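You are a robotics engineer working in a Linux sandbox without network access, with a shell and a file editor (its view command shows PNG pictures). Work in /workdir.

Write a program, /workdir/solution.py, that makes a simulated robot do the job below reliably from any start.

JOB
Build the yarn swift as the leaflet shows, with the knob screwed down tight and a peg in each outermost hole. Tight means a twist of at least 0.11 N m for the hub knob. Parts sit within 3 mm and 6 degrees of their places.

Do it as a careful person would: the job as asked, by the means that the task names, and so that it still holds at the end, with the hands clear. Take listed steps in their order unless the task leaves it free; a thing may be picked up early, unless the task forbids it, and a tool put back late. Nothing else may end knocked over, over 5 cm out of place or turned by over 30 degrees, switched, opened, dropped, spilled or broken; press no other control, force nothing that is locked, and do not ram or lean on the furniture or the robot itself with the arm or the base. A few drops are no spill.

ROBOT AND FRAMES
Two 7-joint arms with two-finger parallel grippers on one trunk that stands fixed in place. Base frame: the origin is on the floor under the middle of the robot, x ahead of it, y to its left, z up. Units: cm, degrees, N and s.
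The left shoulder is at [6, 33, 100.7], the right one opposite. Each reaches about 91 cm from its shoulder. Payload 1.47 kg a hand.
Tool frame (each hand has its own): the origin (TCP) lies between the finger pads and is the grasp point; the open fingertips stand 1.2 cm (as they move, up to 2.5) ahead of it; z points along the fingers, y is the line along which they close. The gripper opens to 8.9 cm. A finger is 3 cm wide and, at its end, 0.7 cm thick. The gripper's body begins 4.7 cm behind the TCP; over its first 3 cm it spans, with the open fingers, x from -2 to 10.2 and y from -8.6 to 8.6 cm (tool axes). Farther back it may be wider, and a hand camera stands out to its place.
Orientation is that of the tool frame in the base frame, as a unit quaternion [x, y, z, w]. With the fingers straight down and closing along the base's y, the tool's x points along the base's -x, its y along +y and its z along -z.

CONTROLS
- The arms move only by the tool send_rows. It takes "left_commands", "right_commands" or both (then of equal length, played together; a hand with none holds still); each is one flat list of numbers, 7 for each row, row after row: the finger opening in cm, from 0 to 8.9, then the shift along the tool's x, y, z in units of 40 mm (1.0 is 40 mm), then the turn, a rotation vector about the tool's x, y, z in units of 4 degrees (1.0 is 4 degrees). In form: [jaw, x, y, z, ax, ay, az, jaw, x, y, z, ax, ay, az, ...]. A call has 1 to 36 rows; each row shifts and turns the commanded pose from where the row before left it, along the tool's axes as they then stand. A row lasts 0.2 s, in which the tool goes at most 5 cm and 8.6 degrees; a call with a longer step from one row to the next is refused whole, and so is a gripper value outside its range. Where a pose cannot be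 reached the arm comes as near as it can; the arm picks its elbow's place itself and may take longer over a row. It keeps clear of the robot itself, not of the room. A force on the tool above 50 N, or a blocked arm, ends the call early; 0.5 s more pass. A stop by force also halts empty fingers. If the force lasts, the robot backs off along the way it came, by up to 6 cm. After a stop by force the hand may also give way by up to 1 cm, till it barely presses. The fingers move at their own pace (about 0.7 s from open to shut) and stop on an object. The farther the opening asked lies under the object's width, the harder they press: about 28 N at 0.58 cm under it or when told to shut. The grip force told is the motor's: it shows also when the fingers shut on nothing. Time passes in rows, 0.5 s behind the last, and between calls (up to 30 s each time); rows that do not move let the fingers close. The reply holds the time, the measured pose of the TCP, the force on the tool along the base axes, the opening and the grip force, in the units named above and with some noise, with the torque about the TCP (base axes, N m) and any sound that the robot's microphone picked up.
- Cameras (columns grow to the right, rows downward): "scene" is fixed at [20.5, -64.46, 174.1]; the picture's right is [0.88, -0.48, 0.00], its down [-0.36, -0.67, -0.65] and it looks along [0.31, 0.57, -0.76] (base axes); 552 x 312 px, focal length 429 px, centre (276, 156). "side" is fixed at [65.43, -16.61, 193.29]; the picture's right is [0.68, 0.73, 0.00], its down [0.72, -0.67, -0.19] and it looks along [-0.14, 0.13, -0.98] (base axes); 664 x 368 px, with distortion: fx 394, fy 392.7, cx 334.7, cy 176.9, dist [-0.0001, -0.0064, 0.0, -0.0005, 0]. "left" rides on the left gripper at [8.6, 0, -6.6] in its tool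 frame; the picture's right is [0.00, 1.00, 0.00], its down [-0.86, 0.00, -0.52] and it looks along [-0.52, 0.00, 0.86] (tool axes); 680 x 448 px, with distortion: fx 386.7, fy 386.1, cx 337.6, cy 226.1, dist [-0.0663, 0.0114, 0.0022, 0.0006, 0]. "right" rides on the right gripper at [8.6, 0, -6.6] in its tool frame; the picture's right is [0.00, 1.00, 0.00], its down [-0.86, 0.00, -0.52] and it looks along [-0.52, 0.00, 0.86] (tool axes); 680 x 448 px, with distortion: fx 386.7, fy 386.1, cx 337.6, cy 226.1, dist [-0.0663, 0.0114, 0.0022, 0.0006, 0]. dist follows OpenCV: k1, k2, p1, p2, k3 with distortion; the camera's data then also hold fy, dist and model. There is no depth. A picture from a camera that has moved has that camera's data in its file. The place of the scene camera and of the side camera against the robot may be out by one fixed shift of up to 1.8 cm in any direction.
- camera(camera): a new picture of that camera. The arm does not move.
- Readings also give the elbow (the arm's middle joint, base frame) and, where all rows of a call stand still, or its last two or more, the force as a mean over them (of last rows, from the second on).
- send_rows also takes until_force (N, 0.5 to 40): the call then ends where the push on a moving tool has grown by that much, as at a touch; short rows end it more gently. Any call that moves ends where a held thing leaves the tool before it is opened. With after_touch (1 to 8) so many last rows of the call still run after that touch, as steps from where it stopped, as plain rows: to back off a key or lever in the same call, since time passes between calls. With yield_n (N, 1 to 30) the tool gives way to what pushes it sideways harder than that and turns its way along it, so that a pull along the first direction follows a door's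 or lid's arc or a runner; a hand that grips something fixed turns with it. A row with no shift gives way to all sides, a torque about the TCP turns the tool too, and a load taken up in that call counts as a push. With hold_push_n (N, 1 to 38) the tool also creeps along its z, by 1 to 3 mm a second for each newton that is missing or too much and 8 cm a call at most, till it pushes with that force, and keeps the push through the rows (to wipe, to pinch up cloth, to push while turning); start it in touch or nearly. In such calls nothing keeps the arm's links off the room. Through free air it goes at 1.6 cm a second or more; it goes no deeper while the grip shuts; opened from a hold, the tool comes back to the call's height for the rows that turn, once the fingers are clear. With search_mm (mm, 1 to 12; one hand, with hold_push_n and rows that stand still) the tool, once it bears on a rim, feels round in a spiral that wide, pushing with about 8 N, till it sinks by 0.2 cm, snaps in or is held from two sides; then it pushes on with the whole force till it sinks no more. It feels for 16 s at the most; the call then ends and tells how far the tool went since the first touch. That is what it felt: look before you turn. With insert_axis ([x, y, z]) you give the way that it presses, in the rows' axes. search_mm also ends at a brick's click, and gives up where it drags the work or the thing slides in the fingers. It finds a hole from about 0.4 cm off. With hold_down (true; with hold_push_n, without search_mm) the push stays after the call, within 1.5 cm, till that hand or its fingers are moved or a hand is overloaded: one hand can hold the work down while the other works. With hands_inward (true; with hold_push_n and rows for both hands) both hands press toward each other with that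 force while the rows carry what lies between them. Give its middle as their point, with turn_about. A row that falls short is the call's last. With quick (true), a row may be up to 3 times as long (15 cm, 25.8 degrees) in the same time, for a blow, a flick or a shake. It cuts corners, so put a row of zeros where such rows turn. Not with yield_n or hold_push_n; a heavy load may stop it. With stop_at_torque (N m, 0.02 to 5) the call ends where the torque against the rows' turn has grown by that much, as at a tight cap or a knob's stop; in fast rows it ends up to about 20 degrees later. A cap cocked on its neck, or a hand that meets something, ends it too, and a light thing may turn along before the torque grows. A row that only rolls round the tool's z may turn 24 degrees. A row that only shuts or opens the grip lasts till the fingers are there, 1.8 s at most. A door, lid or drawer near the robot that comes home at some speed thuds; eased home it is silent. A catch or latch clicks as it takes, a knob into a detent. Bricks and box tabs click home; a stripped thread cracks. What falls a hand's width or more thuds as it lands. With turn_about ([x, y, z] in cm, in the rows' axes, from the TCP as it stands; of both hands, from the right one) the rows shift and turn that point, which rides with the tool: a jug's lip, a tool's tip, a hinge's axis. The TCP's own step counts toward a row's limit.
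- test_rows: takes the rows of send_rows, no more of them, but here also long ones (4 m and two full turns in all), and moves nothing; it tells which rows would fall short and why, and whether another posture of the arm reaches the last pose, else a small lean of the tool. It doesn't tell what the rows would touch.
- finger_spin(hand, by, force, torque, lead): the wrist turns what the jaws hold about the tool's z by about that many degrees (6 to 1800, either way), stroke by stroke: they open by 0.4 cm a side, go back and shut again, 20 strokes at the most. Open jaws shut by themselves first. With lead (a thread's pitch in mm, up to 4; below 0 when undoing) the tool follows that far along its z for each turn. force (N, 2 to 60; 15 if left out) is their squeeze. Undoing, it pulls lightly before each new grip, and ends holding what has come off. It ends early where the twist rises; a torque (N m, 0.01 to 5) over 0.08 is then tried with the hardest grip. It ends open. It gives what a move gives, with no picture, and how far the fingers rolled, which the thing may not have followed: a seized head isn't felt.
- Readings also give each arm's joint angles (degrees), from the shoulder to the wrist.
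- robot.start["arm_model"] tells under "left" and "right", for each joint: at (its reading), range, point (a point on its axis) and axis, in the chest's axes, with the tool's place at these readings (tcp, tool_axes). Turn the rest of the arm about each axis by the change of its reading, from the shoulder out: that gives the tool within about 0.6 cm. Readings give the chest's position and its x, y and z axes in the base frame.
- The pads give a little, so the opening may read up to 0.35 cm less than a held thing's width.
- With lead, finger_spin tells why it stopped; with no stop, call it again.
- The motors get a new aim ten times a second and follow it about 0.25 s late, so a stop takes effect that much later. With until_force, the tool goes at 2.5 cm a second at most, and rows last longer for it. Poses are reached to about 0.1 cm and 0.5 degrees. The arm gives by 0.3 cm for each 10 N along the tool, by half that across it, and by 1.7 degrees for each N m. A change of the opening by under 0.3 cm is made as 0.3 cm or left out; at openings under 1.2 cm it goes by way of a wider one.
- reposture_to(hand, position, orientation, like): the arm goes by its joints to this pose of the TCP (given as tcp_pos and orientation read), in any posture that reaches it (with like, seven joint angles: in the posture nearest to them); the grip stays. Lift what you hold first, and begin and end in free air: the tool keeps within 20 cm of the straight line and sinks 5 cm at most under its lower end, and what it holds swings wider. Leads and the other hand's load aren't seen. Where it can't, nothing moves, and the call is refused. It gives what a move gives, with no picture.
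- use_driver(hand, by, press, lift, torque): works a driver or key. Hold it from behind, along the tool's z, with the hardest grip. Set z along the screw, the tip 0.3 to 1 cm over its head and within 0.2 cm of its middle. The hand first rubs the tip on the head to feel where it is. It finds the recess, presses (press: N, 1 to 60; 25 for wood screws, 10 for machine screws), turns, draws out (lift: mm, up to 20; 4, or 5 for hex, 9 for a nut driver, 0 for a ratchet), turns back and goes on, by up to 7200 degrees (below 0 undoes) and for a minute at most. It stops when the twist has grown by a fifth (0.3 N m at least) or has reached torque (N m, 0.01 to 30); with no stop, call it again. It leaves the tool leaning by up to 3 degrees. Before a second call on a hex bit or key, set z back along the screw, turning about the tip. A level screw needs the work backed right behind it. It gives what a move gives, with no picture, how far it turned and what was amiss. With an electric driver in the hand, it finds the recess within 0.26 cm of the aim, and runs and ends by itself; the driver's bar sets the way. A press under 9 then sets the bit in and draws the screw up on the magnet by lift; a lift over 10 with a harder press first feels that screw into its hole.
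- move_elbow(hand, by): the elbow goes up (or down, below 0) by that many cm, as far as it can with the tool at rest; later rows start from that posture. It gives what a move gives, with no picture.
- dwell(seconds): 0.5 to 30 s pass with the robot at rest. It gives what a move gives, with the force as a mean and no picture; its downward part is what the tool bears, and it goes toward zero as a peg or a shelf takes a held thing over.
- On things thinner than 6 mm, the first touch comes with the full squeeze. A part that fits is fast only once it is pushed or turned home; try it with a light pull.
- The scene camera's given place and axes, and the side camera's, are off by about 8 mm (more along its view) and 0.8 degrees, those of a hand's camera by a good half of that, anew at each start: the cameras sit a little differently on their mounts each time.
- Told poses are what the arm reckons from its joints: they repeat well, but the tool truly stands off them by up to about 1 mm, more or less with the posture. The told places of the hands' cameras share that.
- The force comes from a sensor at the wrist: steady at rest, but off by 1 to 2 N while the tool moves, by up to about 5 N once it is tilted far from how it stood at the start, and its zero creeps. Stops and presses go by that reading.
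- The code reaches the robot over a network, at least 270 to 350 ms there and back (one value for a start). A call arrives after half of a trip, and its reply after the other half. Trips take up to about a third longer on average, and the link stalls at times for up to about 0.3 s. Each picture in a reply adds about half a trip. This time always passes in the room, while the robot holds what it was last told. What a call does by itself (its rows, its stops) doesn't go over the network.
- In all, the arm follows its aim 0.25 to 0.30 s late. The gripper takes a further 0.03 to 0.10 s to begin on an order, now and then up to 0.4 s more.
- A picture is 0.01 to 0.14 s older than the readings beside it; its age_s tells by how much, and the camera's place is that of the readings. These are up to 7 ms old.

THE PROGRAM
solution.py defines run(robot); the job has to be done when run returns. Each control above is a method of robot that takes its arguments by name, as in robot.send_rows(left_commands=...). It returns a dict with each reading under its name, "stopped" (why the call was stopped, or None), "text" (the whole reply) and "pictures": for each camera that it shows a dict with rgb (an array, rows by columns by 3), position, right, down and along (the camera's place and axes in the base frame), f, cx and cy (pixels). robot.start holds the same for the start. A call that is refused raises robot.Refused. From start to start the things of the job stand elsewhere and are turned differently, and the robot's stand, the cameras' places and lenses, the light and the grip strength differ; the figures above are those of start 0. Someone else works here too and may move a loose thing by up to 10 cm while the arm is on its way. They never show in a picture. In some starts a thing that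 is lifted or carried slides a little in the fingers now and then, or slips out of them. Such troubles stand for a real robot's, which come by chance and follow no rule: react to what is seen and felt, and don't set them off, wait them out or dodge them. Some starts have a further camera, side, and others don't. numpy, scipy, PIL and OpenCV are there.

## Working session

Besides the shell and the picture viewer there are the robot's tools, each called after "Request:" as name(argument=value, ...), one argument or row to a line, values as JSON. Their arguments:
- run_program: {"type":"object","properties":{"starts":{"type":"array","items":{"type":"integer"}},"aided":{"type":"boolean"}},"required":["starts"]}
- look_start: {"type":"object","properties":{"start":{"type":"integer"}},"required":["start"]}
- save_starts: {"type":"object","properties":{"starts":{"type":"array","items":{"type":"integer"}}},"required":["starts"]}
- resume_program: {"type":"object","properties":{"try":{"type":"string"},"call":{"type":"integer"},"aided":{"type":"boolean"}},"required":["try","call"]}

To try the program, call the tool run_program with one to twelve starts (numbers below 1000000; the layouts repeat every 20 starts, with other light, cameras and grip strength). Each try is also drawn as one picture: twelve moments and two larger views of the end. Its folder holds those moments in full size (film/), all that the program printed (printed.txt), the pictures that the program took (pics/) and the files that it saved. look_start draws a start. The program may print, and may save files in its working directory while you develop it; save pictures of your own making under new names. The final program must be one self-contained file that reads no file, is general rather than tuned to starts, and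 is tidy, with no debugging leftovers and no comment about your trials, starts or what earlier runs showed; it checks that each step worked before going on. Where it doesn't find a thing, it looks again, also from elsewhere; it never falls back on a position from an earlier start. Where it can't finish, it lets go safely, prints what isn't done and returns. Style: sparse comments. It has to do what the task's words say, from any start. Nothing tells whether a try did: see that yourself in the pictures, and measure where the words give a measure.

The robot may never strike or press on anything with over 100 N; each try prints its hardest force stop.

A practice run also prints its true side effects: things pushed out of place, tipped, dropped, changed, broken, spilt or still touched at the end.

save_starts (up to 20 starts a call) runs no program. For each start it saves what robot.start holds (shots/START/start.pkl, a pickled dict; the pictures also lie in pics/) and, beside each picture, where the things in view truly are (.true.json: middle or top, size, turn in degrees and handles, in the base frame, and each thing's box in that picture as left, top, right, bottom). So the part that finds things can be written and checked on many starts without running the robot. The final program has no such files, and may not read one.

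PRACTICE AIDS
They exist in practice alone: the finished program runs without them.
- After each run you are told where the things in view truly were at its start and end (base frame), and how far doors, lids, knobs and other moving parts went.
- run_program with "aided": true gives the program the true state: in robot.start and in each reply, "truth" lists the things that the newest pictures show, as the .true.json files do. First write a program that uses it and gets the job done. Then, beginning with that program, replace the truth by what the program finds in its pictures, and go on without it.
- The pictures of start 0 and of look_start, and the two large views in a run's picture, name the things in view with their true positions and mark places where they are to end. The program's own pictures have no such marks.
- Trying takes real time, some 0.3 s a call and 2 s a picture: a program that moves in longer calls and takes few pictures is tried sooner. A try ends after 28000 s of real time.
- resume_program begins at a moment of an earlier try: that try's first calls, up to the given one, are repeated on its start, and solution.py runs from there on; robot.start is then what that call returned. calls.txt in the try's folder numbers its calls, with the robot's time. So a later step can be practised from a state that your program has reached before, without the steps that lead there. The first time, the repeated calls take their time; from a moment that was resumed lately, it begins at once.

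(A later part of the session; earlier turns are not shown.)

```bash
cd /workdir && sed -n 420,700p dev/act.py; cat dev/shim.py dev/mk.py dev/ed.py dev/off.py dev/vs.py dev/lg.sh dev/sum.sh
```

```text
    # The foot

    def site_margin(self, xy):
        """By how much a place for the foot leaves room for both hands and for the arms to swing."""
        margins = [self.on_board(xy) - 9]
        for hand in self.hands:
            d = norm(xy - hand.shoulder[:2], axis=1)
            margins += [(59 - d) / 2, d - 32]
        for part, room in ((PEG, 18.5), (SPACER, 9), (KNOB, 9.5), (WASHER, 10), (LOWER, 9), (UPPER, 12)):
            for T in self.loose[part]:
                margins.append(norm(xy[:, None] - apply(T, part.cloud)[:, :2], axis=2).min(axis=1) - room)
        return np.min(margins, axis=0)

    def best_site(self):
        here = self.loose[FOOT][0][:2, 3]
        cells = GRID[::5, ::5].reshape(-1, 2)
        sites = np.vstack([here, cells[self.on_board(cells) > 7]])
        worth = np.minimum(self.site_margin(sites), 2.5) - 0.02 * norm(sites - here, axis=1)
        worth[0] += 2
        return sites[worth.argmax()]

    def touch_foot(self, hand, foot, heading):
        """Lowers the fingers astride the post till they rest on the foot; returns its pose at the height so felt."""
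        hand.jaw = self.opening_for(FOOT)
        hand.move(over(*foot[:2, 3], foot[2, 3] + FOOT.height + fingertips(hand.jaw) + 6, heading), pace=2.5)
        foot = self.refit(hand.look(), FOOT, foot, 0.8)
        if hand.press(3.5, 2.5, 0.4) > 0.3 or not 0.1 < hand.press(5, 2.5, 0.12) < 4.8:
            self.loose[FOOT].clear()
            raise Trouble('the top of the foot was not felt')
        return upright(*foot[:2, 3], hand.pose()[2, 3] - fingertips(hand.read('opening')) - FOOT.height, heading)

    def stand_foot(self):
        """Leaves the foot where it is if there is room to build, or else carries it by its post to such a place."""
        if self.holder(FOOT):
            self.put_back(self.holder(FOOT))
        self.search(*self.loose)
        site = self.best_site()
        if norm(site - self.loose[FOOT][0][:2, 3]) > 1.5:
            hand = self.pick(FOOT)
            hand.source = upright(*site, hand.source[2, 3], self.facing(hand, upright(*site, 0)))
            self.put_back(hand)
        for hand in self.hands[::-1]:
            self.calibrate(hand)
        self.hub = self.loose[FOOT].pop()

    def calibrate(self, hand):
        """Finds how the camera really sits on the hand, from views of the foot from all sides and a touch on its top."""
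        foot, views = self.loose[FOOT][0], []
        ahead = bearing(foot[:3, 3] - hand.shoulder)
        hand.jaw = 8.9
        for roll, height, side, pitch in ((120, 14, 0, 0), (60, 22, 0, 0), (0, 15, 6, 18), (0, 15, -6, -18),
                                          (-60, 22, 0, 0), (-120, 14, 0, 0)):
            T = over(*foot[:2, 3], foot[2, 3], ahead + roll, pitch) @ pose((0, side, -height))
            self.go(hand, self.in_reach(hand, T))
            views.append(hand.look())
            foot = self.refit(views[-1], FOOT, foot, 1.8)
        floor = self.touch_foot(hand, foot, ahead + roll)[2, 3]
        hand.rise(8)

        def scatter(x):
            places = [apply(view.told @ pose(x[:3], x[3:6]), p) for view, p in zip(views, seen)]
            return np.ravel(places - np.r_[x[6:], floor])

        for _ in range(2):
            seen = [(inv(view.camera) @ view.fit(FOOT, foot, (2, 2, 2, 0.05, 0.05, 0.05), 1.5).pose)[:3, 3] for view in views]
            x, miss = solve(scatter, [0.3, 0.3, 0.8] + [0.5] * 3 + [999] * 2, 0.04 ** -2)
            foot = upright(*x[6:], floor)
            for view in views:
                view.camera = view.told @ pose(x[:3], x[3:6])
        if miss.std() > 0.12:
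            self.loose[FOOT].clear()
            raise Trouble('the foot moved while it was measured')
        hand.mount, self.loose[FOOT], self.board[2, 3] = pose(x[:3], x[3:6]), [foot], floor

    def see_hub(self, view):
        guess = upright(*self.hub[:2, 3], self.floor)
        fit = view.fit(FOOT, guess, (1, 1, 0.07, 0.05, 0.05, 0.05))
        if fit.support < 0.15:
            raise Trouble('the foot is not where it was')
        self.hub = upright(*fit.pose[:3, 3])

    # Putting on

    def align(self, hand, aim, gap, tolerance):
        """Brings the held part to `gap` over the pose that aim(view) gives, looking and correcting in turn."""
        for look in range(8):
            view = hand.look()
            self.in_hand(hand, view)
            target = raised(aim(view), gap)
            miss = inv(target) @ view.tool @ hand.held
            if norm(miss[:2, 3]) < tolerance * (1 + look / 8) and abs(miss[2, 3]) < 0.3 and norm(rotvec(miss)) < 1.2:
                return gap + miss[2, 3]
            tool = target @ inv(hand.held)
            hand.move(raised(tool, 0.4), tool, pace=1.0, rest=0)
        raise Trouble(f'the {hand.part.name} could not be lined up')

    def cross_heading(self):
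        """Heading for the first arm that keeps both arms off the knob and the first off the second."""
        def room(heading):
            first, second = (apply(self.seat(LOWER, heading + a), LOWER.cloud) for a in (0, 90))
            pairs = [(np.vstack([first, second]), apply(T, KNOB.cloud)) for T in self.loose[KNOB]]
            pairs += [(first, apply(T, UPPER.cloud)) for T in self.loose[UPPER]]
            return min([6] + [norm(a[:, None, :2] - b[:, :2], axis=2).min() for a, b in pairs])

        rooms = np.array([room(a) for a in HEADINGS])
        return HEADINGS[rooms > rooms.max() - 0.5]

    def see_cross(self, view, span=20):
        """Updates the cross's heading from a picture; returns the fit of one of its arms."""
        self.cross = view.spokes(self.hub, self.seat(LOWER)[2, 3] + LOWER.height, 4 if UPPER in self.built else 2, self.cross, span)
        return self.see_arm(view, 0)

    def see_arm(self, view, quarter):
        fit = view.fit(SPOKE, self.seat(UPPER, self.cross + 90 * quarter), (0.15, 0.15, 0.1, 1.5, 2, 3))
        if len(fit.holes) < 2:
            raise Trouble('the arms on the hub are not seen well')
        self.cross = heading_of(fit.pose) - 90 * quarter
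        return fit.pose

    def put_on_post(self, part):
        """Takes a part and lowers it onto the post's tip; returns the hand, its way to the seat and that seat."""
        hand = self.pick(part)
        headings = self.cross_heading() if part is LOWER else self.cross + np.array([90, 270]) if part is UPPER else HEADINGS
        heading = self.facing(hand, self.hub, headings)
        depth = POST_TOP - SEATS[part]

        def aim(view):
            nonlocal heading
            self.see_hub(view)
            if part is UPPER:
                self.see_cross(view)
                heading = self.cross + 90 + 180 * round((heading - self.cross - 90) / 180)
            return raised(self.seat(part, heading), depth)

        self.travel(hand, raised(self.seat(part, heading), depth + 2) @ inv(hand.held))
        for attempt in range(3):
            gap = self.align(hand, aim, 0.6, 0.05)
            left = hand.press(gap + (0.3 if part is KNOB else depth), 4, 0.15)
            if part is KNOB:
                return hand, heading
            if 0.6 < left < depth - 0.7:
                left -= hand.feel_way_down(4)
            if left < 0.6:
                return hand, heading
            hand.rise(self.floor + POST_TOP + 1 - (hand.pose() @ hand.held)[2, 3], pace=1.0)
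        raise Trouble(f'the {part.name} does not go onto the post')

    def sits(self, view, part, seat):
        """Whether the picture shows the part at its seat."""
        fit = view.fit(part, seat, (0.1, 0.1, 0.5, 1.5, 1.5, 3))
        seen = len(fit.holes) >= 2 if part.half else fit.support > 0.35
        return seen and norm(fit.pose[:3, 3] - seat[:3, 3]) < 0.45

    def fit_part(self, part):
        hand, heading = self.put_on_post(part)
        hand.let_go(part.width + 1.2)
        hand.rise(9)
        # The spacer does not show against the foot; that it was felt down to its seat has to do.
        if part is not SPACER and not self.sits(hand.look(), SPOKE if part.half else part, self.seat(part, heading)):
            raise Trouble(f'the {part.name} is not at its seat')
        self.built.append(part)
        if part is LOWER:
            self.cross = heading

    def fit_knob(self):
        hand, _ = self.put_on_post(KNOB)
        hand.part = hand.held = None
        for _ in range(5):
            hand.state = self.robot.finger_spin(hand=hand.side, by=1800, lead=1.0, torque=TIGHT)
            if 'twist' in (hand.state['stopped'] or ''):
                break
        hand.let_go(KNOB.width + 1.2)
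        hand.rise(7)
        if not self.sits(hand.look(), KNOB, self.seat(KNOB)):
            raise Trouble('the knob is not at its seat')
        self.built.append(KNOB)

    # The pegs

    def hole_margin(self, hand, heading):
        T = self.peg_seat(heading)
        tool = over(*T[:2, 3], T[2, 3] + 14, 0)
        return min([hand.spare(tool) - 1, self.on_board(T[:2, 3]) - 4] + [apart(T, peg) - 4 for peg in self.loose[PEG]])

    def swing(self, hand, start, turn):
        """Turns the cross, with the open fingers astride the arm that points along `start`."""
        def astride(angle, flip):
            return self.seat(UPPER, angle) @ upright(10.5, 0, 0.8 + fingertips(4.2), flip) @ DOWN

        angles = np.linspace(start, start + turn, int(abs(turn) / 7) + 2)
        flip = min((0, 180), key=lambda flip: max(abs(hand.roll(astride(a, flip))) for a in angles))
        hand.jaw = 4.2
        self.go(hand, raised(astride(start, flip), 3))
        if hand.press(3, 3, 0.2) > 0.3:
            raise Trouble('the fingers met the arm they were to turn')
        hand.move(*[astride(a, flip) for a in angles[1:]], rest=0)
        self.cross += turn - 2.5 * np.sign(turn)
        hand.rise(4)

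    def overview(self, hand):
        ahead = bearing(self.hub[:3, 3] - hand.shoulder)
        self.go(hand, self.in_reach(hand, over(*self.hub[:2, 3], self.floor + 24, ahead, 12)))
        view = hand.look()
        self.see_hub(view)
        self.see_cross(view, 45)
        return view

    def fit_peg(self):
        if self.holder(PEG):
            self.put_back(self.holder(PEG))
        self.search(PEG)
        hand = self.hand_for(min(self.loose[PEG], key=lambda T: apart(T, self.board)))
        self.overview(hand)
        turns = np.arange(-180, 181, 10)
        options = [(min(self.hole_margin(hand, self.cross + 90 * k + turn), 2) - 1.5 * bool(turn) - 0.003 * abs(turn), k, turn)
                   for k in range(4) if k not in self.pegged for turn in turns]
        _, k, turn = max(options)
        if turn:
            self.swing(hand, self.cross + 90 * k, turn)
            self.overview(hand)
        hand = self.pick(PEG)
        radial = self.cross + 90 * k
        heading = self.facing(hand, self.peg_seat(radial), radial + np.array([90, 270]))

        def aim(view):
            return upright(*apply(self.see_arm(view, k), (15.5, 0, UPPER.height)), heading)

        self.travel(hand, upright(*self.peg_seat(radial)[:3, 3] + (0, 0, PIN_LENGTH + 2), heading) @ inv(hand.held))
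        for attempt in range(4):
            gap = self.align(hand, aim, 0.8, 0.04)
            left = hand.press(gap + PIN_LENGTH - 0.1, 2.5, 0.08)
            view = hand.look()
            self.in_hand(hand, view)
            sunk = aim(view)[2, 3] - (view.tool @ hand.held)[2, 3]
            if sunk > 0.9:
                break
            hand.rise(PIN_LENGTH + 1 - left, pace=0.5)
        else:
            raise Trouble('the peg does not go into its hole')
        hand.let_go(PEG.width + 1.2)
        hand.rise(5, pace=1.5)
        view = hand.look()
        if not self.sits(view, PEG, raised(aim(view), -PIN_LENGTH)):
            raise Trouble('the peg is not in its hole')
        self.pegged.add(k)

    # The whole

    def recover(self):
        for hand in self.hands:
            if not hand.parked:
                hand.rise(8)

    def steps(self):
        yield 'stand the foot', self.stand_foot
        for part in (SPACER, WASHER, LOWER, UPPER):
            yield f'put on the {part.name}', lambda part=part: self.fit_part(part)
        yield 'screw down the knob', self.fit_knob
        for n in range(4):
            yield f'put in peg {n + 1}', self.fit_peg

    def attempt(self, step):
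        for tries_left in reversed(range(4)):
            try:
                return step()
            except Trouble as why:
                print('trouble:', why)
                if not tries_left:
                    raise
                self.recover()

    def build(self):
        self.ready()
        for name, step in self.steps():
            self.attempt(step)
        for hand in self.hands:
            self.park(hand)


def run(robot):
    Job(robot).build()


# ---- development shim ----
import pickle, time, traceback, os
np.set_printoptions(precision=2, suppress=True, linewidth=200)
LOG = open('log.txt', 'w')
def log(*a): print(*a, file=LOG, flush=True)
class Spy:
    def __init__(s, r): s.r = r; s.start = r.start; s.Refused = r.Refused; s.n = CALL0; s.truth = {}; s.clock = 0
    def __getattr__(s, k):
        f = getattr(s.r, k)
        def g(**kw):
            out = f(**kw); s.n += 1; s.clock = out.get('clock', s.clock)
            if k == 'camera': s.seen = out.get('truth'); s.pic = out['pictures'][kw['camera']]
            elif k != 'test_rows':
                h = kw.get('hand') or ('left' if 'left_commands' in kw else 'right')
                n = len(kw.get(h + '_commands', [])) // 7
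                if out['stopped'] and 'FORCE' not in out['stopped'] and not any(w in out['stopped'] for w in ('force on the tool changed', 'it sank', 'twist at')): log('!!! ODD STOP', out['stopped'][:200])
                if out.get('sound') or out.get('sounds') or 'thud' in out['text'] or 'crack' in out['text']: log('!!! SOUND', [l[:100] for l in out['text'].splitlines() if 'sound' in l or 'thud' in l or 'crack' in l])
                log(f'  #{s.n} {s.clock:.0f}s {k[:6]} {h[0]} n={n}', out[h + '_tcp_pos'], 'F', out[h + '_force'], 'open', out[h + '_opening'], 'j', [round(a) for a in out[h + '_joint angles']], {a: out[a] for a in ('fingers rolled', 'strokes') if a in out} or '', 'STOP ' + out['stopped'].replace('the force on the tool changed by as much as was asked','FORCE')[:150 if 'search_mm' in kw or k[0] == 'f' else 45] if out['stopped'] else '')
            return out
        return g
def fmt(T): return f'{T[:3,3]} hd {heading_of(T):.1f} tilt {min(tilt_of(T),180-tilt_of(T)):.1f}'
TRUE = {'foot': 'foot', 'spacer': 'spacer', 'washer': 'washer', 'knob': 'knob', 'peg': 'peg'}
def truth(part, T):
    c = [t for t in SPY.seen or [] if TRUE.get(part.name, 'swift arm') in t['name']]
    if not c: return ''
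    t = min(c, key=lambda t: norm(np.array(t['centre'][:2]) - T[:2, 3]))
    return f"true {t['centre'][:2]} z {t['foot_top_z'][0]} yaw {t['yaw']} tilt {t['tilt']}"
_look = Hand.look
def look(self):
    v = _look(self); v.n = SPY.n
    fr = traceback.extract_stack()[-2]
    log(f'#{SPY.n} look {self.side[0]} in {fr.name}', fmt(v.tool))
    if self.part and SPY.seen:
        c = [t for t in SPY.seen if TRUE.get(self.part.name, 'swift arm') in t['name']]
        if c:
            t = min(c, key=lambda t: norm(t['centre'] - v.tool[:3, 3])); log('    HELD', self.part.name[-6:], apply(inv(v.tool), t['centre']), 'tilt', t['tilt'])
    if SAVE:
        pic = dict(SPY.pic); pic['rgb'] = cv2.imencode('.png', pic['rgb'])[1]
        pickle.dump(dict(pic=pic, mount=self.mount, lens_place=self.lens_place, truth=SPY.seen, where=fr.name, side=self.side, part=self.part and self.part.name, held=self.held, opening=self.read('opening'), hub=JOB.hub, floor=JOB.floor, cross=JOB.cross), open(f'v_{SPY.n:04d}.pkl', 'wb'))
    return v
Hand.look = look
_fit = View.fit
def fit(self, part, T, sigma, gate=0.8):
    f = _fit(self, part, T, sigma, gate); who = traceback.extract_stack()[-2].name
    if who not in ('find', 'find_arms', 'calibrate', '<listcomp>'):
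        D = inv(T) @ f.pose
        log(f'    {who} {part.name[-6:]} {fmt(f.pose)} d {D[:3,3]} {rotvec(D)} sc {f.score:.0f} su {f.support:.2f} h {len(f.holes)}', truth(part, f.pose))
    return f
View.fit = fit
_solve = solve
def solve(residual, sigma, *a, **k):
    x, e = _solve(residual, sigma, *a, **k)
    if residual.__name__ == 'scatter': log('    calib', x, 'std %.3f' % e.std())
    return x, e
_survey = Job.survey
def survey(self, *a, **k):
    _survey(self, *a, **k); log('board', fmt(self.board))
    for p, L in self.loose.items(): log('   ', p.name, [fmt(T) for T in L])
Job.survey = survey
_touch = Job.touch_foot
def touch_foot(self, *a):
    T = _touch(self, *a); log('    touched floor', fmt(T)); return T
Job.touch_foot = touch_foot
def dump(job):
    names = lambda p: p and p.name
    d = {k: v for k, v in vars(job).items() if k not in ('robot', 'hands', 'loose', 'built')}
    d['loose'] = {p.name: L for p, L in job.loose.items()}; d['built'] = [p.name for p in job.built]
    d['hands'] = [{k: (names(v) if k == 'part' else v) for k, v in vars(h).items() if k not in ('robot', 'state')} for h in job.hands]
    return d
_steps = Job.steps
def steps(self):
    for i, (name, step) in enumerate(_steps(self)):
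        if i < STEP0: continue
        if i >= STEP1: return
        log(f'=== step {i} {name} at call {SPY.n}')
        pickle.dump((i, SPY.n, dump(self)), open(f'state_{i}.pkl', 'wb'))
        yield name, step
Job.steps = steps
_print = print
def print(*a, **k):
    _print(*a, **k)
    if 'file' not in k: _print('!!!', *a, file=LOG, flush=True)
STEP0 = CALL0 = VERBOSE = 0
def run(robot):
    global SPY, JOB, STEP0, CALL0
    if RESUME: STEP0, CALL0, d = pickle.loads(RESUME)
    SPY = Spy(robot)
    if RESUME:
        SPY.start = {**SPY.r.dwell(seconds=0.5), 'pictures': {h: dict(position=[0, 0, 0], right=[1, 0, 0], down=[0, 1, 0], along=[0, 0, 1]) for h in ('left', 'right')}, 'chest position': [0, 0, 100.7], 'arm_model': {'left': {'point': [[6, 33, 0]]}, 'right': {'point': [[6, -33, 0]]}}}; SPY.n += 1
    JOB = job = Job(SPY)
    if RESUME:
        P = {p.name: p for p in job.loose}
        for h, v in zip(job.hands, d.pop('hands')): h.lens_place = CAMERA; vars(h).update(v); h.part = P.get(h.part)
        job.loose = {P[k]: v for k, v in d.pop('loose').items()}; job.built = [P[k] for k in d.pop('built')]
        vars(job).update(d); Job.ready = lambda self: None
    t = time.time()
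    try: job.build()
    except Exception: log('!!!', traceback.format_exc()[-600:]); print(traceback.format_exc().splitlines()[-1])
    print('calls', SPY.n, 'clock %.0f' % SPY.clock, 'real %.0f' % (time.time() - t))
"""mk.py [final] [resume=runs/X/state_i.pkl] [until=n] [extra=file] [save=0]"""
import sys,pickle,zlib,base64
a=dict(x.split('=') if '=' in x else (x,1) for x in sys.argv[1:])
s=open('/workdir/dev/see.py').read()+open('/workdir/dev/act.py').read()
if 'final' not in a:
    r='None'
    if 'resume' in a:
        b=open(a['resume'],'rb').read(); print('resume at call',pickle.loads(b)[1]); r='__import__("zlib").decompress(__import__("base64").b64decode(%r))'%base64.b64encode(zlib.compress(b))
    s+='\nRESUME = %s\nSTEP1 = %s\nSAVE = %s\n'%(r,a.get('until',99),a.get('save',1))+open('/workdir/dev/shim.py').read()
    if 'extra' in a: s+=open(a['extra']).read()
open('/workdir/solution.py','w').write(s); compile(s,'s','exec')
"""edit helpers: with Ed('act') as e: e.rep(a,b); e.body(name,new)"""
import re
class Ed:
    def __init__(s,n): s.f='/workdir/dev/%s.py'%n; s.s=open(s.f).read()
    def __enter__(s): return s
    def __exit__(s,t,*a):
        if t is None: open(s.f,'w').write(s.s)
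    def rep(s,a,b):
        assert s.s.count(a)==1,(s.s.count(a),a); s.s=s.s.replace(a,b)
    def span(s,name):
        m=list(re.finditer(r'    def %s\(self.*?(?=\n    (def |# [A-Z][^.\n]*\n\n|@)|\n\n\n|\Z)'%name,s.s,re.S)); assert len(m)==1,(name,len(m)); return m[0]
    def body(s,name,new):
        m=s.span(name); tail='\n' if m.group(0).endswith('\n') else ''
        s.s=s.s[:m.start()]+new.strip('\n')+tail+s.s[m.end():]
    def drop(s,name):
        m=s.span(name); s.s=s.s[:m.start()]+s.s[m.end()+1:]
    def before(s,name,new):
        m=s.span(name); s.s=s.s[:m.start()]+new.strip('\n')+'\n\n'+s.s[m.start():]
import sys,pickle,glob,json,time; sys.path.insert(0,'/workdir/dev')
from see import *
np.set_printoptions(precision=2,suppress=True,linewidth=170)
def mount(x): return inv(CAMERA)@pose(CAMERA[:3,3]+x[:3],Rotation.from_rotvec(x[3:],degrees=True).as_matrix()@CAMERA[:3,:3])
M2={'left':mount(np.array([0,.037,-.189, -.16,-.151,.289])),'right':mount(np.array([.192,.249,0, .077,0,.156]))}
def load(f,M=None):
    d=pickle.load(open(glob.glob(f)[0],'rb')); h=list(d['pictures'])[0]
    return View(d['pictures'][h],CAMERA,M[h] if M else np.eye(4)),d
def draw(v,fits,scale=.75):
    im=np.ascontiguousarray((v.image*[70,105,90]*1.1).clip(0,255).astype(np.uint8)[:,:,::-1])
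    for part,T in fits:
        g=np.stack(np.meshgrid(np.arange(680.),np.arange(448.)),-1).reshape(-1,2)[::3]
        e=part.gap(inv(T)@v.camera,v.rays(g))*v.f
        for q in g[abs(e)<.6].astype(int): im[q[1],q[0]]=(0,0,255)
        for x,h,r in part.holes:
            for q in v.project(apply(T,[x,0,h]+r*ring(np.arange(0,360,20)))): cv2.circle(im,tuple(q.round().astype(int)),0,(255,255,0),-1)
    return cv2.resize(im,None,fx=scale,fy=scale,interpolation=cv2.INTER_AREA) if scale!=1 else im
def sheet(ims,cols=3,out='/workdir/v/a.jpg'):
    while len(ims)%cols: ims.append(ims[0]*0)
    cv2.imwrite(out,np.vstack([np.hstack(ims[i:i+cols]) for i in range(0,len(ims),cols)]),[1,92])
def loadv(f):
    d=pickle.load(open(f,'rb')); p=dict(d['pic']); p['rgb']=cv2.imdecode(p['rgb'],1)
    v=View(p,d.get('lens_place',CAMERA),d['mount']); v.raw=p['rgb'][:,:,::-1].copy(); return v,d
PARTS={p.name:p for p in (FOOT,SPACER,WASHER,LOWER,UPPER,KNOB,PEG)}
"""vs.py run cols scale n n n ... : sheet of logged views"""
import sys,os; sys.path.insert(0,'/workdir/dev')
from off import *
run=glob.glob('/workdir/runs/'+sys.argv[1]+'*')[0]; cols=int(sys.argv[2]); sc=float(sys.argv[3]); ims=[]
if os.path.exists('/workdir/v/a.jpg'): os.remove('/workdir/v/a.jpg')
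for n in sys.argv[4:]:
    v,d=loadv(f'{run}/v_{int(n):04d}.pkl'); im=cv2.resize(v.raw,None,fx=sc,fy=sc,interpolation=cv2.INTER_AREA if sc<1 else cv2.INTER_CUBIC)
    cv2.putText(im,n+' '+d['where'],(3,14),0,.5,(0,0,255),1); ims.append(im)
sheet(ims,cols)
#!/bin/bash
# lg.sh run step [step_end] [pattern]: compact log of steps
f=$(ls -d /workdir/runs/$1* | head -1)/log.txt
awk -v a="$2" -v b="${3:-$2}" '/^=== step/{on=($3>=a && $3<=b)} on' $f | grep -E "${4:-.}" | sed -E 's/ +/ /g; s/\[ /[/g; s/send_r //; s/-0\.( |\])/0\1/g; s/ 0\. / 0 /g' | cut -c1-${W:-190}
#!/bin/bash
# sum.sh run: troubles, floor touches, changes of held parts
for d in /workdir/runs/$1*; do echo "== $(basename $d) floor $(grep 'touched floor' $d/log.txt | sed -E 's/.* ([0-9.]+) *\] hd.*/\1/' | tr '\n' ' ')"; 
python3 - $d/log.txt <<'PY'
import sys,re
ref=None;step='';n=''
for l in open(sys.argv[1]):
    if l.startswith('==='): step=l.split()[2]; ref=None
    elif l.startswith('#') or l.startswith('  #'): n=l.split()[0]
    elif l.startswith('!!!'): print('  step',step,n,l.strip()[4:170]); ref=None
    elif 'HELD' in l:
        v=[float(x) for x in re.search(r'\[(.*)\]',l).group(1).split()]; t=float(l.split()[-1]); t=min(t,180-t)
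        if ref and (max(abs(a-b) for a,b in zip(v,ref))>.33 or t>2.5): print('  step',step,n,'SLIDE',l.strip()[5:],'from',ref)
        elif t>2.5: print('  step',step,n,'TILT',l.strip()[5:])
        ref=v
PY
done
```

```bash
cd /workdir && ls runs | head -60; ls start0/pics; cat /tmp/t11.py; df -h /workdir | tail -1
```

```text
002_start2
003_start2
004_start2
005_start2
006_start2
007_start2
008_start2
009_start2
010_start2
011_start0
011_start1
011_start10
011_start11
011_start14
011_start3
011_start4
011_start5
011_start6
011_start7
011_start8
011_start9
012_start2
013_start2
014_start2
015_start2
016_start0
016_start1
016_start3
016_start4
016_start5
016_start6
017_start7
017_start8
017_start9
018_start10
018_start11
018_start12
018_start13
018_start14
018_start15
018_start16
018_start17
018_start18
000_left.json
000_left.png
000_right.json
000_right.png
000_scene.json
000_scene.png
000_side.json
000_side.png
import sys,re; sys.path.insert(0,'/workdir/dev')
from off import *
# arm fits on logged views: compare with truth
R={}
for run in sorted(glob.glob('/workdir/runs/01[78]_*')):
    L=open(run+'/log.txt').read()
    steps={int(i):int(n) for i,n in re.findall(r'=== step (\d+) .* at call (\d+)',L)}
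    for f in sorted(glob.glob(run+'/v_*.pkl')):
        n=int(f[-8:-4]); st=max(i for i,c in steps.items() if c<n)
        if st not in (3,4,6): continue
        d=pickle.load(open(f,'rb'))
        if not (d['where'] in('fit_part','overview','fit_peg') or d['where']=='align' and st>3): continue
        v,d=loadv(f)
        arms=[t for t in d['truth'] if 'swift arm' in t['name'] and abs(t['foot_top_z'][0]-80.5)<.8]
        for t in arms:
            for dy in (-2,2):
                T=upright(*d['hub'][:2,3],d['hub'][2,3]+5.2,t['yaw']+dy)
                fit=v.fit(SPOKE,T,(0.15,0.15,0.1,1.5,2,3)); D=inv(T)@fit.pose
                R.setdefault((st,d['where']),[]).append((len(fit.holes),*D[:3,3],*rotvec(D)+(0,0,dy),run[-2:],n))
for k,v in R.items():
    a=np.array([x[:7] for x in v]); ok=a[:,0]>=2
    print(k,len(a),'few holes',(~ok).sum(),'std',a[ok,1:].std(0),'max',abs(a[ok,1:]).max(0))
    bad=[x[7:]+(x[0],) for x in v if x[0]<2 or norm(x[1:4])>.3]; print('   ',sorted(set(bad))[:10])
/dev/vda        252G  3.7G   78G   5% /
```

View /workdir/start0/pics/000_scene.png

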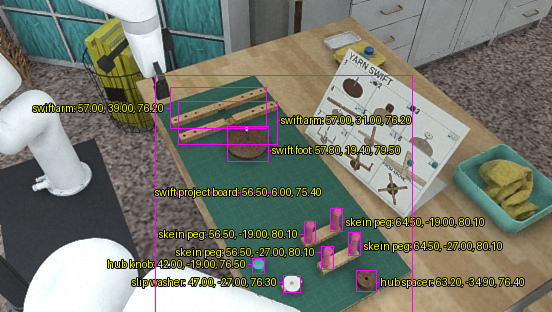

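```bash
cd /workdir && ls runs/018_start10 | grep -v '^v_' ; cat runs/018_start10/printed.txt | head -30; W=200 bash dev/lg.sh 018_start10 5 6 | head -50
```

```text
calls.txt
film
film.png
log.txt
pics
printed.txt
solution.py
state_0.pkl
state_1.pkl
state_2.pkl
state_3.pkl
state_4.pkl
state_5.pkl
state_6.pkl
state_7.pkl
state_8.pkl
state_9.pkl
trouble: the spacer slipped out of the fingers
trouble: the spacer slipped out of the fingers
calls 293 clock 761 real 1075
=== step 5 screw down the knob at call 159
 #160 352s l n=16 [37.97, 66.06, 107.35] F [0.0, 0.2, -0.1] open 3.92 j [-126, 41, 108, 101, -38, 94, 4] 
 #161 356s r n=14 [59.77, -27.95, 87.71] F [-0.5, -0.1, -0.2] open 4.8 j [-16, 20, 23, 108, -10, 53, 92] 
#162 look r in hover [59.8 -27.85 87.7 ] hd -80.0 tilt 0.2
 refit knob [59.74 -28.25 75.18] hd -80.0 tilt 0.0 d [0.45 -0.02 -0.41] [0 0 0] sc 181 su 0.96 h 0 true [59.7, -28.4] z 75.3 yaw -92.0 tilt 0
 refit knob [59.75 -28.31 75.32] hd -80.0 tilt 0.0 d [0.06 0 -0.01] [0 0.01 0 ] sc 171 su 0.91 h 0 true [59.7, -28.4] z 75.3 yaw -92.0 tilt 0
 #163 359s r n=7 [59.72, -28.37, 83.4] F [-0.6, 0.0, -0.2] open 4.8 j [-15, 24, 21, 111, -11, 47, 93] 
#164 look r in hover [59.77 -28.3 83.43] hd -80.0 tilt 0.2
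 refit knob [59.75 -28.28 75.28] hd -80.0 tilt 0.0 d [-0.02 0.01 -0.04] [0 0 0] sc 220 su 0.95 h 0 true [59.7, -28.4] z 75.3 yaw -92.0 tilt 0
 refit knob [59.76 -28.31 75.32] hd -80.0 tilt 0.0 d [0.03 0 -0.01] [0 0 0] sc 217 su 0.94 h 0 true [59.7, -28.4] z 75.3 yaw -92.0 tilt 0
 #165 361s r n=2 [59.73, -28.43, 81.92] F [-0.6, 0.1, -0.3] open 4.8 j [-14, 26, 20, 111, -12, 46, 93] 
 #166 365s r n=12 [59.69, -28.37, 78.43] F [-0.6, 0.0, -0.1] open 4.8 j [-13, 29, 19, 112, -14, 42, 94] 
 #167 367s r n=1 [59.69, -28.37, 78.44] F [-0.8, 0.1, -0.1] open 2.96 j [-13, 29, 19, 112, -14, 42, 94] 
 #168 369s r n=5 [59.67, -28.42, 81.45] F [-0.6, 0.1, -0.4] open 2.96 j [-13, 26, 20, 111, -12, 45, 93] 
#169 look r in pick [59.74 -28.37 81.43] hd -80.0 tilt 0.2
 HELD knob [0.12 0.05 1.83] tilt 0
 in_hand knob [59.72 -28.39 78.23] hd -80.0 tilt 0.2 d [0.02 0 -0.05] [-0.01 -0.02 0 ] sc 180 su 0.56 h 0 true [59.7, -28.5] z 78.3 yaw -91.0 tilt 0
 in_hand knob [59.72 -28.36 78.19] hd -80.0 tilt 0.2 d [-0.01 0 -0.09] [0. -0.02 0 ] sc 188 su 0.58 h 0 true [59.7, -28.5] z 78.3 yaw -91.0 tilt 0
 #170 374s r n=20 [47.94, 8.16, 88.86] F [-0.5, 0.0, -0.4] open 2.96 j [15, 31, 36, 94, -21, 61, 97] 
#171 look r in align [48.01 8.24 88.87] hd -39.9 tilt 0.3
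 HELD knob [0.08 0.12 1.87] tilt 0
 in_hand knob [48.02 8.26 85.66] hd -39.9 tilt 0.3 d [-0.02 0 -0.01] [0 0 0.] sc 148 su 0.46 h 0 true [48.0, 8.1] z 85.7 yaw -51.0 tilt 0
 in_hand knob [48.01 8.27 85.64] hd -39.9 tilt 0.3 d [-0.03 0 -0.03] [0 0.01 0 ] sc 149 su 0.46 h 0 true [48.0, 8.1] z 85.7 yaw -51.0 tilt 0
 see_hub foot [48.12 8.26 75.33] hd -0.0 tilt 0.0 d [0.09 0.06 0.01] [0. 0 0.] sc 301 su 0.44 h 0 true [48.0, 8.2] z 75.3 yaw 137.0 tilt 0
 #172 377s r n=3 [48.05, 8.15, 87.46] F [-0.7, -0.2, -0.4] open 2.96 j [15, 33, 36, 94, -21, 60, 98] 
#173 look r in align [48.1 8.24 87.45] hd -39.9 tilt 0.2
 HELD knob [0.02 0.17 1.85] tilt 0
 in_hand knob [48.08 8.25 84.23] hd -39.9 tilt 0.2 d [0 0 0] [0. 0 0.] sc 135 su 0.42 h 0 true [48.0, 8.1] z 84.3 yaw -51.0 tilt 0
 in_hand knob [48.07 8.25 84.23] hd -39.9 tilt 0.2 d [-0.01 0 -0.01] [0. 0 0.] sc 135 su 0.42 h 0 true [48.0, 8.1] z 84.3 yaw -51.0 tilt 0
 see_hub foot [48.14 8.27 75.32] hd -0.0 tilt 0.0 d [0.02 0.02 -0.01] [0. 0 0.] sc 305 su 0.42 h 0 true [48.0, 8.2] z 75.3 yaw 137.0 tilt 0
 #174 379s r n=2 [48.11, 8.13, 87.46] F [-0.7, -0.1, -0.5] open 2.96 j [16, 33, 36, 94, -22, 60, 98] 
#175 look r in align [48.17 8.22 87.44] hd -39.9 tilt 0.4
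 HELD knob [0.02 0.12 1.84] tilt 0
 in_hand knob [48.16 8.2 84.22] hd -39.9 tilt 0.5 d [0. 0 0] [0. 0 0] sc 134 su 0.42 h 0 true [48.1, 8.1] z 84.3 yaw -51.0 tilt 0
 in_hand knob [48.16 8.2 84.22] hd -39.9 tilt 0.5 d [0. 0 0] [0. 0.01 0 ] sc 134 su 0.42 h 0 true [48.1, 8.1] z 84.3 yaw -51.0 tilt 0
 see_hub foot [48.12 8.26 75.31] hd 0.0 tilt 0.0 d [-0.02 -0.01 -0.02] [0 0 0.] sc 302 su 0.42 h 0 true [48.0, 8.2] z 75.3 yaw 137.0 tilt 0
 #176 381s r n=2 [48.04, 8.21, 87.44] F [-0.6, -0.1, -0.5] open 2.96 j [15, 32, 36, 95, -21, 59, 98] 
#177 look r in align [48.09 8.3 87.48] hd -39.9 tilt 0.3
 HELD knob [0.06 0.08 1.87] tilt 0
 in_hand knob [48.1 8.31 84.26] hd -39.9 tilt 0.2 d [0 0 0.] [0 0 0] sc 150 su 0.47 h 0 true [48.1, 8.2] z 84.3 yaw -51.0 tilt 0
 in_hand knob [48.1 8.31 84.26] hd -39.9 tilt 0.2 d [0. 0 0.] [0 0 0] sc 150 su 0.47 h 0 true [48.1, 8.2] z 84.3 yaw -51.0 tilt 0
 see_hub foot [48.11 8.27 75.33] hd 0.0 tilt 0.0 d [-0.01 0.01 0 ] [0 0 0.] sc 306 su 0.42 h 0 true [48.0, 8.2] z 75.3 yaw 137.0 tilt 0
 #178 384s r n=7 [48.08, 8.2, 86.64] F [-0.6, -0.2, -0.4] open 2.96 j [16, 33, 35, 95, -22, 58, 98] STOP stopped in row 7 (right hand): FORCE; the com
 #179 446s finger r n=0 [48.12, 8.19, 86.65] F [-0.7, 0.0, -0.1] open 4.48 j [47, 28, -3, 96, 1, 56, 154] {'fingers rolled': 970.0, 'strokes': 6} 
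 #180 506s finger r n=0 [48.11, 8.14, 86.58] F [-1.0, -0.1, -0.3] open 4.29 j [53, 29, -10, 96, 5, 56, 162] {'fingers rolled': 910.0, 'strokes': 6} 
!!! ODD STOP the grip shut on nothing
 #181 553s finger r n=0 [48.17, 8.13, 87.4] F [-1.1, -0.3, 0.1] open 0.0 j [40, 28, 5, 95, -3, 57, 34] {'fingers rolled': 328.0, 'strokes': 4} STOP the grip shut on nothing
!!! ODD STOP the jaws are shut, and hold nothing
 #182 556s finger r n=0 [48.19, 8.14, 87.4] F [-0.9, 0.0, -0.2] open 0.0 j [40, 28, 5, 95, -3, 57, 34] {'fingers rolled': 0.0, 'strokes': 0} STOP the jaws are shut, and hold nothing
!!! ODD STOP the jaws are shut, and hold nothing
```

```bash
cd /workdir && for d in runs/013_start2 runs/016_* runs/017_* runs/018_*; do echo "== $d"; grep -B1 -E "^  #[0-9]+ [0-9]+s finger" $d/log.txt | grep -v '^--' | grep -v '!!!' | sed -E 's/ +/ /g; s/ j \[[^]]*\]//; s/fingers rolled/rolled/' | cut -c1-200; done 2>&1 | head -110
```

```text
== runs/013_start2
 #154 300s send_r l n=9 [38.21, 4.02, 86.71] F [0.4, 0.1, -0.1] open 2.96 
 #155 360s finger l n=0 [38.22, 3.91, 86.34] F [0.2, -0.2, 0.1] open 4.45 {'rolled': 1010.0, 'strokes': 7} 
 #156 420s finger l n=0 [38.17, 3.99, 86.08] F [0.1, 0.1, 0.4] open 4.45 {'rolled': 880.0, 'strokes': 6} 
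 #157 463s finger l n=0 [38.17, 4.01, 85.96] F [0.3, -0.1, 0.0] open 4.35 {'rolled': 364.0, 'strokes': 5} STOP the twist at the wrist rose to the torque asked for
== runs/016_start0
 #151 318s send_r r n=7 [48.1, 2.08, 86.66] F [0.5, -0.3, 0.0] open 2.97 STOP stopped in row 7 (right hand): FORCE; the com
 #152 380s finger r n=0 [48.0, 2.07, 86.59] F [0.5, 0.3, -0.3] open 4.41 {'rolled': 1030.0, 'strokes': 7} 
 #153 439s finger r n=0 [47.95, 2.07, 86.5] F [1.1, -0.5, -0.1] open 4.3 {'rolled': 900.0, 'strokes': 6} 
 #154 475s finger r n=0 [47.91, 2.14, 86.46] F [0.5, -0.4, -0.3] open 4.27 {'rolled': 309.0, 'strokes': 4} STOP the twist at the wrist rose to the torque asked for
== runs/016_start1
 #150 312s send_r l n=7 [36.72, 14.11, 86.5] F [0.0, 0.4, 0.5] open 3.0 
 #151 377s finger l n=0 [36.8, 14.21, 86.19] F [-0.2, 0.0, 0.1] open 4.49 {'rolled': 1110.0, 'strokes': 7} 
 #152 439s finger l n=0 [36.8, 14.25, 85.95] F [0.2, -0.1, 0.4] open 4.49 {'rolled': 910.0, 'strokes': 6} 
 #153 476s finger l n=0 [36.78, 14.26, 85.82] F [0.1, 0.2, 0.1] open 4.52 {'rolled': 310.0, 'strokes': 4} STOP the twist at the wrist rose to the torque asked for
== runs/016_start3
 #167 342s send_r l n=7 [38.79, 9.92, 86.51] F [-0.3, 0.4, 0.6] open 2.96 
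 #168 405s finger l n=0 [38.76, 10.0, 86.25] F [-0.3, 0.2, 0.5] open 4.49 {'rolled': 1020.0, 'strokes': 7} 
 #169 465s finger l n=0 [38.94, 10.15, 86.04] F [-0.4, 0.3, 0.6] open 4.45 {'rolled': 900.0, 'strokes': 6} 
 #170 509s finger l n=0 [38.83, 10.14, 85.97] F [-0.3, 0.2, 0.3] open 4.39 {'rolled': 362.0, 'strokes': 5} STOP the twist at the wrist rose to the torque asked for
== runs/016_start4
 #153 312s send_r r n=7 [43.97, 7.68, 86.44] F [0.0, 0.0, -0.2] open 2.94 
 #154 376s finger r n=0 [44.05, 7.73, 86.25] F [-0.3, -0.4, -0.2] open 4.51 {'rolled': 1070.0, 'strokes': 7} 
 #155 437s finger r n=0 [44.04, 7.73, 86.02] F [-0.3, -0.2, -0.4] open 4.42 {'rolled': 900.0, 'strokes': 6} 
 #156 474s finger r n=0 [44.05, 7.7, 85.94] F [-0.2, -0.4, -0.4] open 4.42 {'rolled': 315.0, 'strokes': 4} STOP the twist at the wrist rose to the torque asked for
== runs/016_start5
 #159 316s send_r r n=7 [33.9, 10.43, 85.87] F [0.1, 0.1, -0.2] open 2.96 STOP stopped in row 7 (right hand): FORCE; the com
 #160 378s finger r n=0 [34.17, 10.4, 85.64] F [0.0, 0.1, -0.3] open 4.45 {'rolled': 1000.0, 'strokes': 7} 
 #161 438s finger r n=0 [34.19, 10.41, 85.46] F [0.2, 0.4, -0.2] open 4.39 {'rolled': 900.0, 'strokes': 6} 
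 #162 481s finger r n=0 [34.18, 10.38, 85.41] F [0.5, 0.2, -0.4] open 4.35 {'rolled': 258.0, 'strokes': 5} STOP the twist at the wrist rose to the torque asked for
== runs/016_start6
 #150 293s send_r l n=7 [47.48, -1.76, 86.74] F [-0.3, -0.4, 0.2] open 2.95 STOP stopped in row 7 (left hand): FORCE; the comm
 #151 356s finger l n=0 [47.39, -1.65, 86.69] F [0.1, -0.6, 0.2] open 4.35 {'rolled': 1140.0, 'strokes': 7} 
 #152 416s finger l n=0 [47.43, -1.61, 86.69] F [0.1, -0.3, 0.2] open 4.33 {'rolled': 890.0, 'strokes': 6} 
 #153 451s finger l n=0 [47.42, -1.63, 86.8] F [-0.1, -0.1, 0.3] open 4.12 {'rolled': 310.0, 'strokes': 4} STOP the twist at the wrist rose to the torque asked for
== runs/017_start7
 #168 346s send_r r n=6 [43.49, 8.47, 86.53] F [0.0, 0.4, -0.3] open 2.96 
 #169 406s finger r n=0 [43.58, 8.5, 86.29] F [0.3, 0.1, 0.0] open 4.44 {'rolled': 970.0, 'strokes': 6} 
 #170 465s finger r n=0 [43.53, 8.41, 86.05] F [0.0, 0.2, 0.1] open 4.4 {'rolled': 900.0, 'strokes': 6} 
 #171 501s finger r n=0 [43.54, 8.42, 85.89] F [0.0, 0.0, 0.1] open 4.44 {'rolled': 311.0, 'strokes': 4} STOP the twist at the wrist rose to the torque asked for
== runs/017_start8
 #168 354s send_r r n=7 [46.75, 7.4, 86.43] F [0.0, -0.1, -0.2] open 2.94 
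 #169 417s finger r n=0 [46.85, 7.26, 86.0] F [0.1, 0.1, -0.2] open 4.48 {'rolled': 1010.0, 'strokes': 7} 
 #170 476s finger r n=0 [46.85, 7.27, 85.69] F [0.2, 0.0, 0.0] open 4.45 {'rolled': 900.0, 'strokes': 6} 
 #171 511s finger r n=0 [46.81, 7.19, 85.64] F [0.2, 0.0, 0.0] open 4.42 {'rolled': 318.0, 'strokes': 4} STOP the twist at the wrist rose to the torque asked for
== runs/017_start9
 #154 327s send_r r n=7 [46.09, 10.76, 86.43] F [-0.4, 0.0, 0.0] open 2.96 
 #155 391s finger r n=0 [46.16, 10.87, 86.19] F [-0.2, -0.6, 0.2] open 4.49 {'rolled': 1070.0, 'strokes': 7} 
 #156 451s finger r n=0 [46.13, 10.88, 85.93] F [-0.2, -0.7, 0.1] open 4.44 {'rolled': 900.0, 'strokes': 6} 
 #157 486s finger r n=0 [46.14, 10.84, 85.86] F [-0.3, -0.6, 0.0] open 4.4 {'rolled': 311.0, 'strokes': 4} STOP the twist at the wrist rose to the torque asked for
== runs/018_start10
 #178 384s send_r r n=7 [48.08, 8.2, 86.64] F [-0.6, -0.2, -0.4] open 2.96 STOP stopped in row 7 (right hand): FORCE; the com
 #179 446s finger r n=0 [48.12, 8.19, 86.65] F [-0.7, 0.0, -0.1] open 4.48 {'rolled': 970.0, 'strokes': 6} 
 #180 506s finger r n=0 [48.11, 8.14, 86.58] F [-1.0, -0.1, -0.3] open 4.29 {'rolled': 910.0, 'strokes': 6} 
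 #181 553s finger r n=0 [48.17, 8.13, 87.4] F [-1.1, -0.3, 0.1] open 0.0 {'rolled': 328.0, 'strokes': 4} STOP the grip shut on nothing
 #182 556s finger r n=0 [48.19, 8.14, 87.4] F [-0.9, 0.0, -0.2] open 0.0 {'rolled': 0.0, 'strokes': 0} STOP the jaws are shut, and hold nothing
 #183 558s finger r n=0 [48.19, 8.14, 87.4] F [-0.9, -0.1, -0.1] open 0.0 {'rolled': 0.0, 'strokes': 0} STOP the jaws are shut, and hold nothing
== runs/018_start11
 #153 308s send_r r n=6 [33.84, 11.84, 86.57] F [-0.1, -0.1, -0.5] open 2.96 
 #154 370s finger r n=0 [33.95, 11.83, 86.32] F [-0.2, -0.1, -0.3] open 4.4 {'rolled': 1010.0, 'strokes': 7} 
 #155 431s finger r n=0 [33.95, 11.85, 86.04] F [-0.3, -0.2, -0.3] open 4.4 {'rolled': 890.0, 'strokes': 6} 
 #156 475s finger r n=0 [33.99, 11.86, 85.96] F [0.0, -0.3, -0.5] open 4.36 {'rolled': 363.0, 'strokes': 5} STOP the twist at the wrist rose to the torque asked for
== runs/018_start12
 #170 351s send_r r n=7 [48.06, 3.87, 86.78] F [1.0, -0.6, -0.2] open 2.95 
 #171 414s finger r n=0 [48.01, 3.77, 86.66] F [0.7, -0.7, -0.3] open 4.49 {'rolled': 1120.0, 'strokes': 7} 
 #172 474s finger r n=0 [48.0, 3.77, 86.49] F [0.8, -0.3, 0.0] open 4.32 {'rolled': 900.0, 'strokes': 6} 
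 #173 509s finger r n=0 [48.02, 3.78, 86.44] F [1.1, -0.2, 0.4] open 4.32 {'rolled': 311.0, 'strokes': 4} STOP the twist at the wrist rose to the torque asked for
== runs/018_start13
 #133 270s send_r r n=6 [44.02, -3.08, 86.79] F [0.7, -0.3, 0.1] open 2.97 STOP stopped in row 6 (right hand): FORCE; the com
 #134 334s finger r n=0 [43.88, -3.16, 86.65] F [0.8, 0.1, -0.1] open 4.44 {'rolled': 1080.0, 'strokes': 7} 
 #135 394s finger r n=0 [43.88, -3.13, 86.6] F [0.7, -0.1, -0.2] open 4.23 {'rolled': 900.0, 'strokes': 6} 
 #136 430s finger r n=0 [43.85, -3.08, 86.73] F [0.9, -0.7, -0.1] open 4.16 {'rolled': 310.0, 'strokes': 4} STOP the twist at the wrist rose to the torque asked for
== runs/018_start14
 #154 325s send_r r n=7 [41.83, 12.18, 86.62] F [0.1, 0.3, 0.2] open 3.0 
 #155 391s finger r n=0 [41.77, 12.14, 86.22] F [0.2, -0.4, 0.4] open 4.52 {'rolled': 1180.0, 'strokes': 7} 
 #156 453s finger r n=0 [41.78, 12.14, 86.05] F [0.5, -0.3, 0.6] open 4.52 {'rolled': 890.0, 'strokes': 6} 
 #157 498s finger r n=0 [41.75, 12.13, 86.0] F [0.2, -0.5, 0.4] open 4.52 {'rolled': 354.0, 'strokes': 5} STOP the twist at the wrist rose to the torque asked for
== runs/018_start15
 #159 332s send_r r n=6 [47.52, 3.58, 86.59] F [-0.4, -0.8, 3.1] open 2.96 
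 #160 394s finger r n=0 [47.44, 3.61, 86.14] F [0.0, -0.2, 0.4] open 4.4 {'rolled': 1120.0, 'strokes': 7} 
 #161 464s finger r n=0 [47.42, 3.63, 85.94] F [0.1, -0.5, 0.4] open 4.4 {'rolled': 1060.0, 'strokes': 7} 
 #162 497s finger r n=0 [47.37, 3.63, 85.94] F [0.2, -0.4, 0.5] open 4.4 {'rolled': 184.0, 'strokes': 4} STOP the twist at the wrist rose to the torque asked for
== runs/018_start16
 #184 400s send_r r n=6 [43.83, 7.61, 86.54] F [-0.5, -0.8, 0.2] open 2.94 
 #185 463s finger r n=0 [43.77, 7.64, 86.34] F [-0.4, -0.9, 0.4] open 4.42 {'rolled': 1140.0, 'strokes': 7} 
 #186 534s finger r n=0 [43.79, 7.6, 86.01] F [-0.3, -1.0, 0.1] open 4.45 {'rolled': 1060.0, 'strokes': 7} 
 #187 566s finger r n=0 [43.78, 7.62, 85.96] F [-0.4, -1.1, 0.4] open 4.42 {'rolled': 184.0, 'strokes': 4} STOP the twist at the wrist rose to the torque asked for
== runs/018_start17
== runs/018_start18
 #208 448s send_r l n=6 [38.82, 10.39, 86.81] F [0.1, -0.5, 0.2] open 2.95 STOP stopped in row 6 (left hand): FORCE; the comm
 #209 509s finger l n=0 [38.82, 10.37, 86.56] F [0.2, -0.2, -0.4] open 4.32 {'rolled': 960.0, 'strokes': 6} 
 #210 570s finger l n=0 [38.78, 10.41, 86.42] F [0.4, -0.3, -0.3] open 4.36 {'rolled': 900.0, 'strokes': 6} 
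 #211 606s finger l n=0 [38.75, 10.44, 86.39] F [0.3, -0.1, -0.2] open 4.32 {'rolled': 308.0, 'strokes': 4} STOP the twist at the wrist rose to the torque asked for
```

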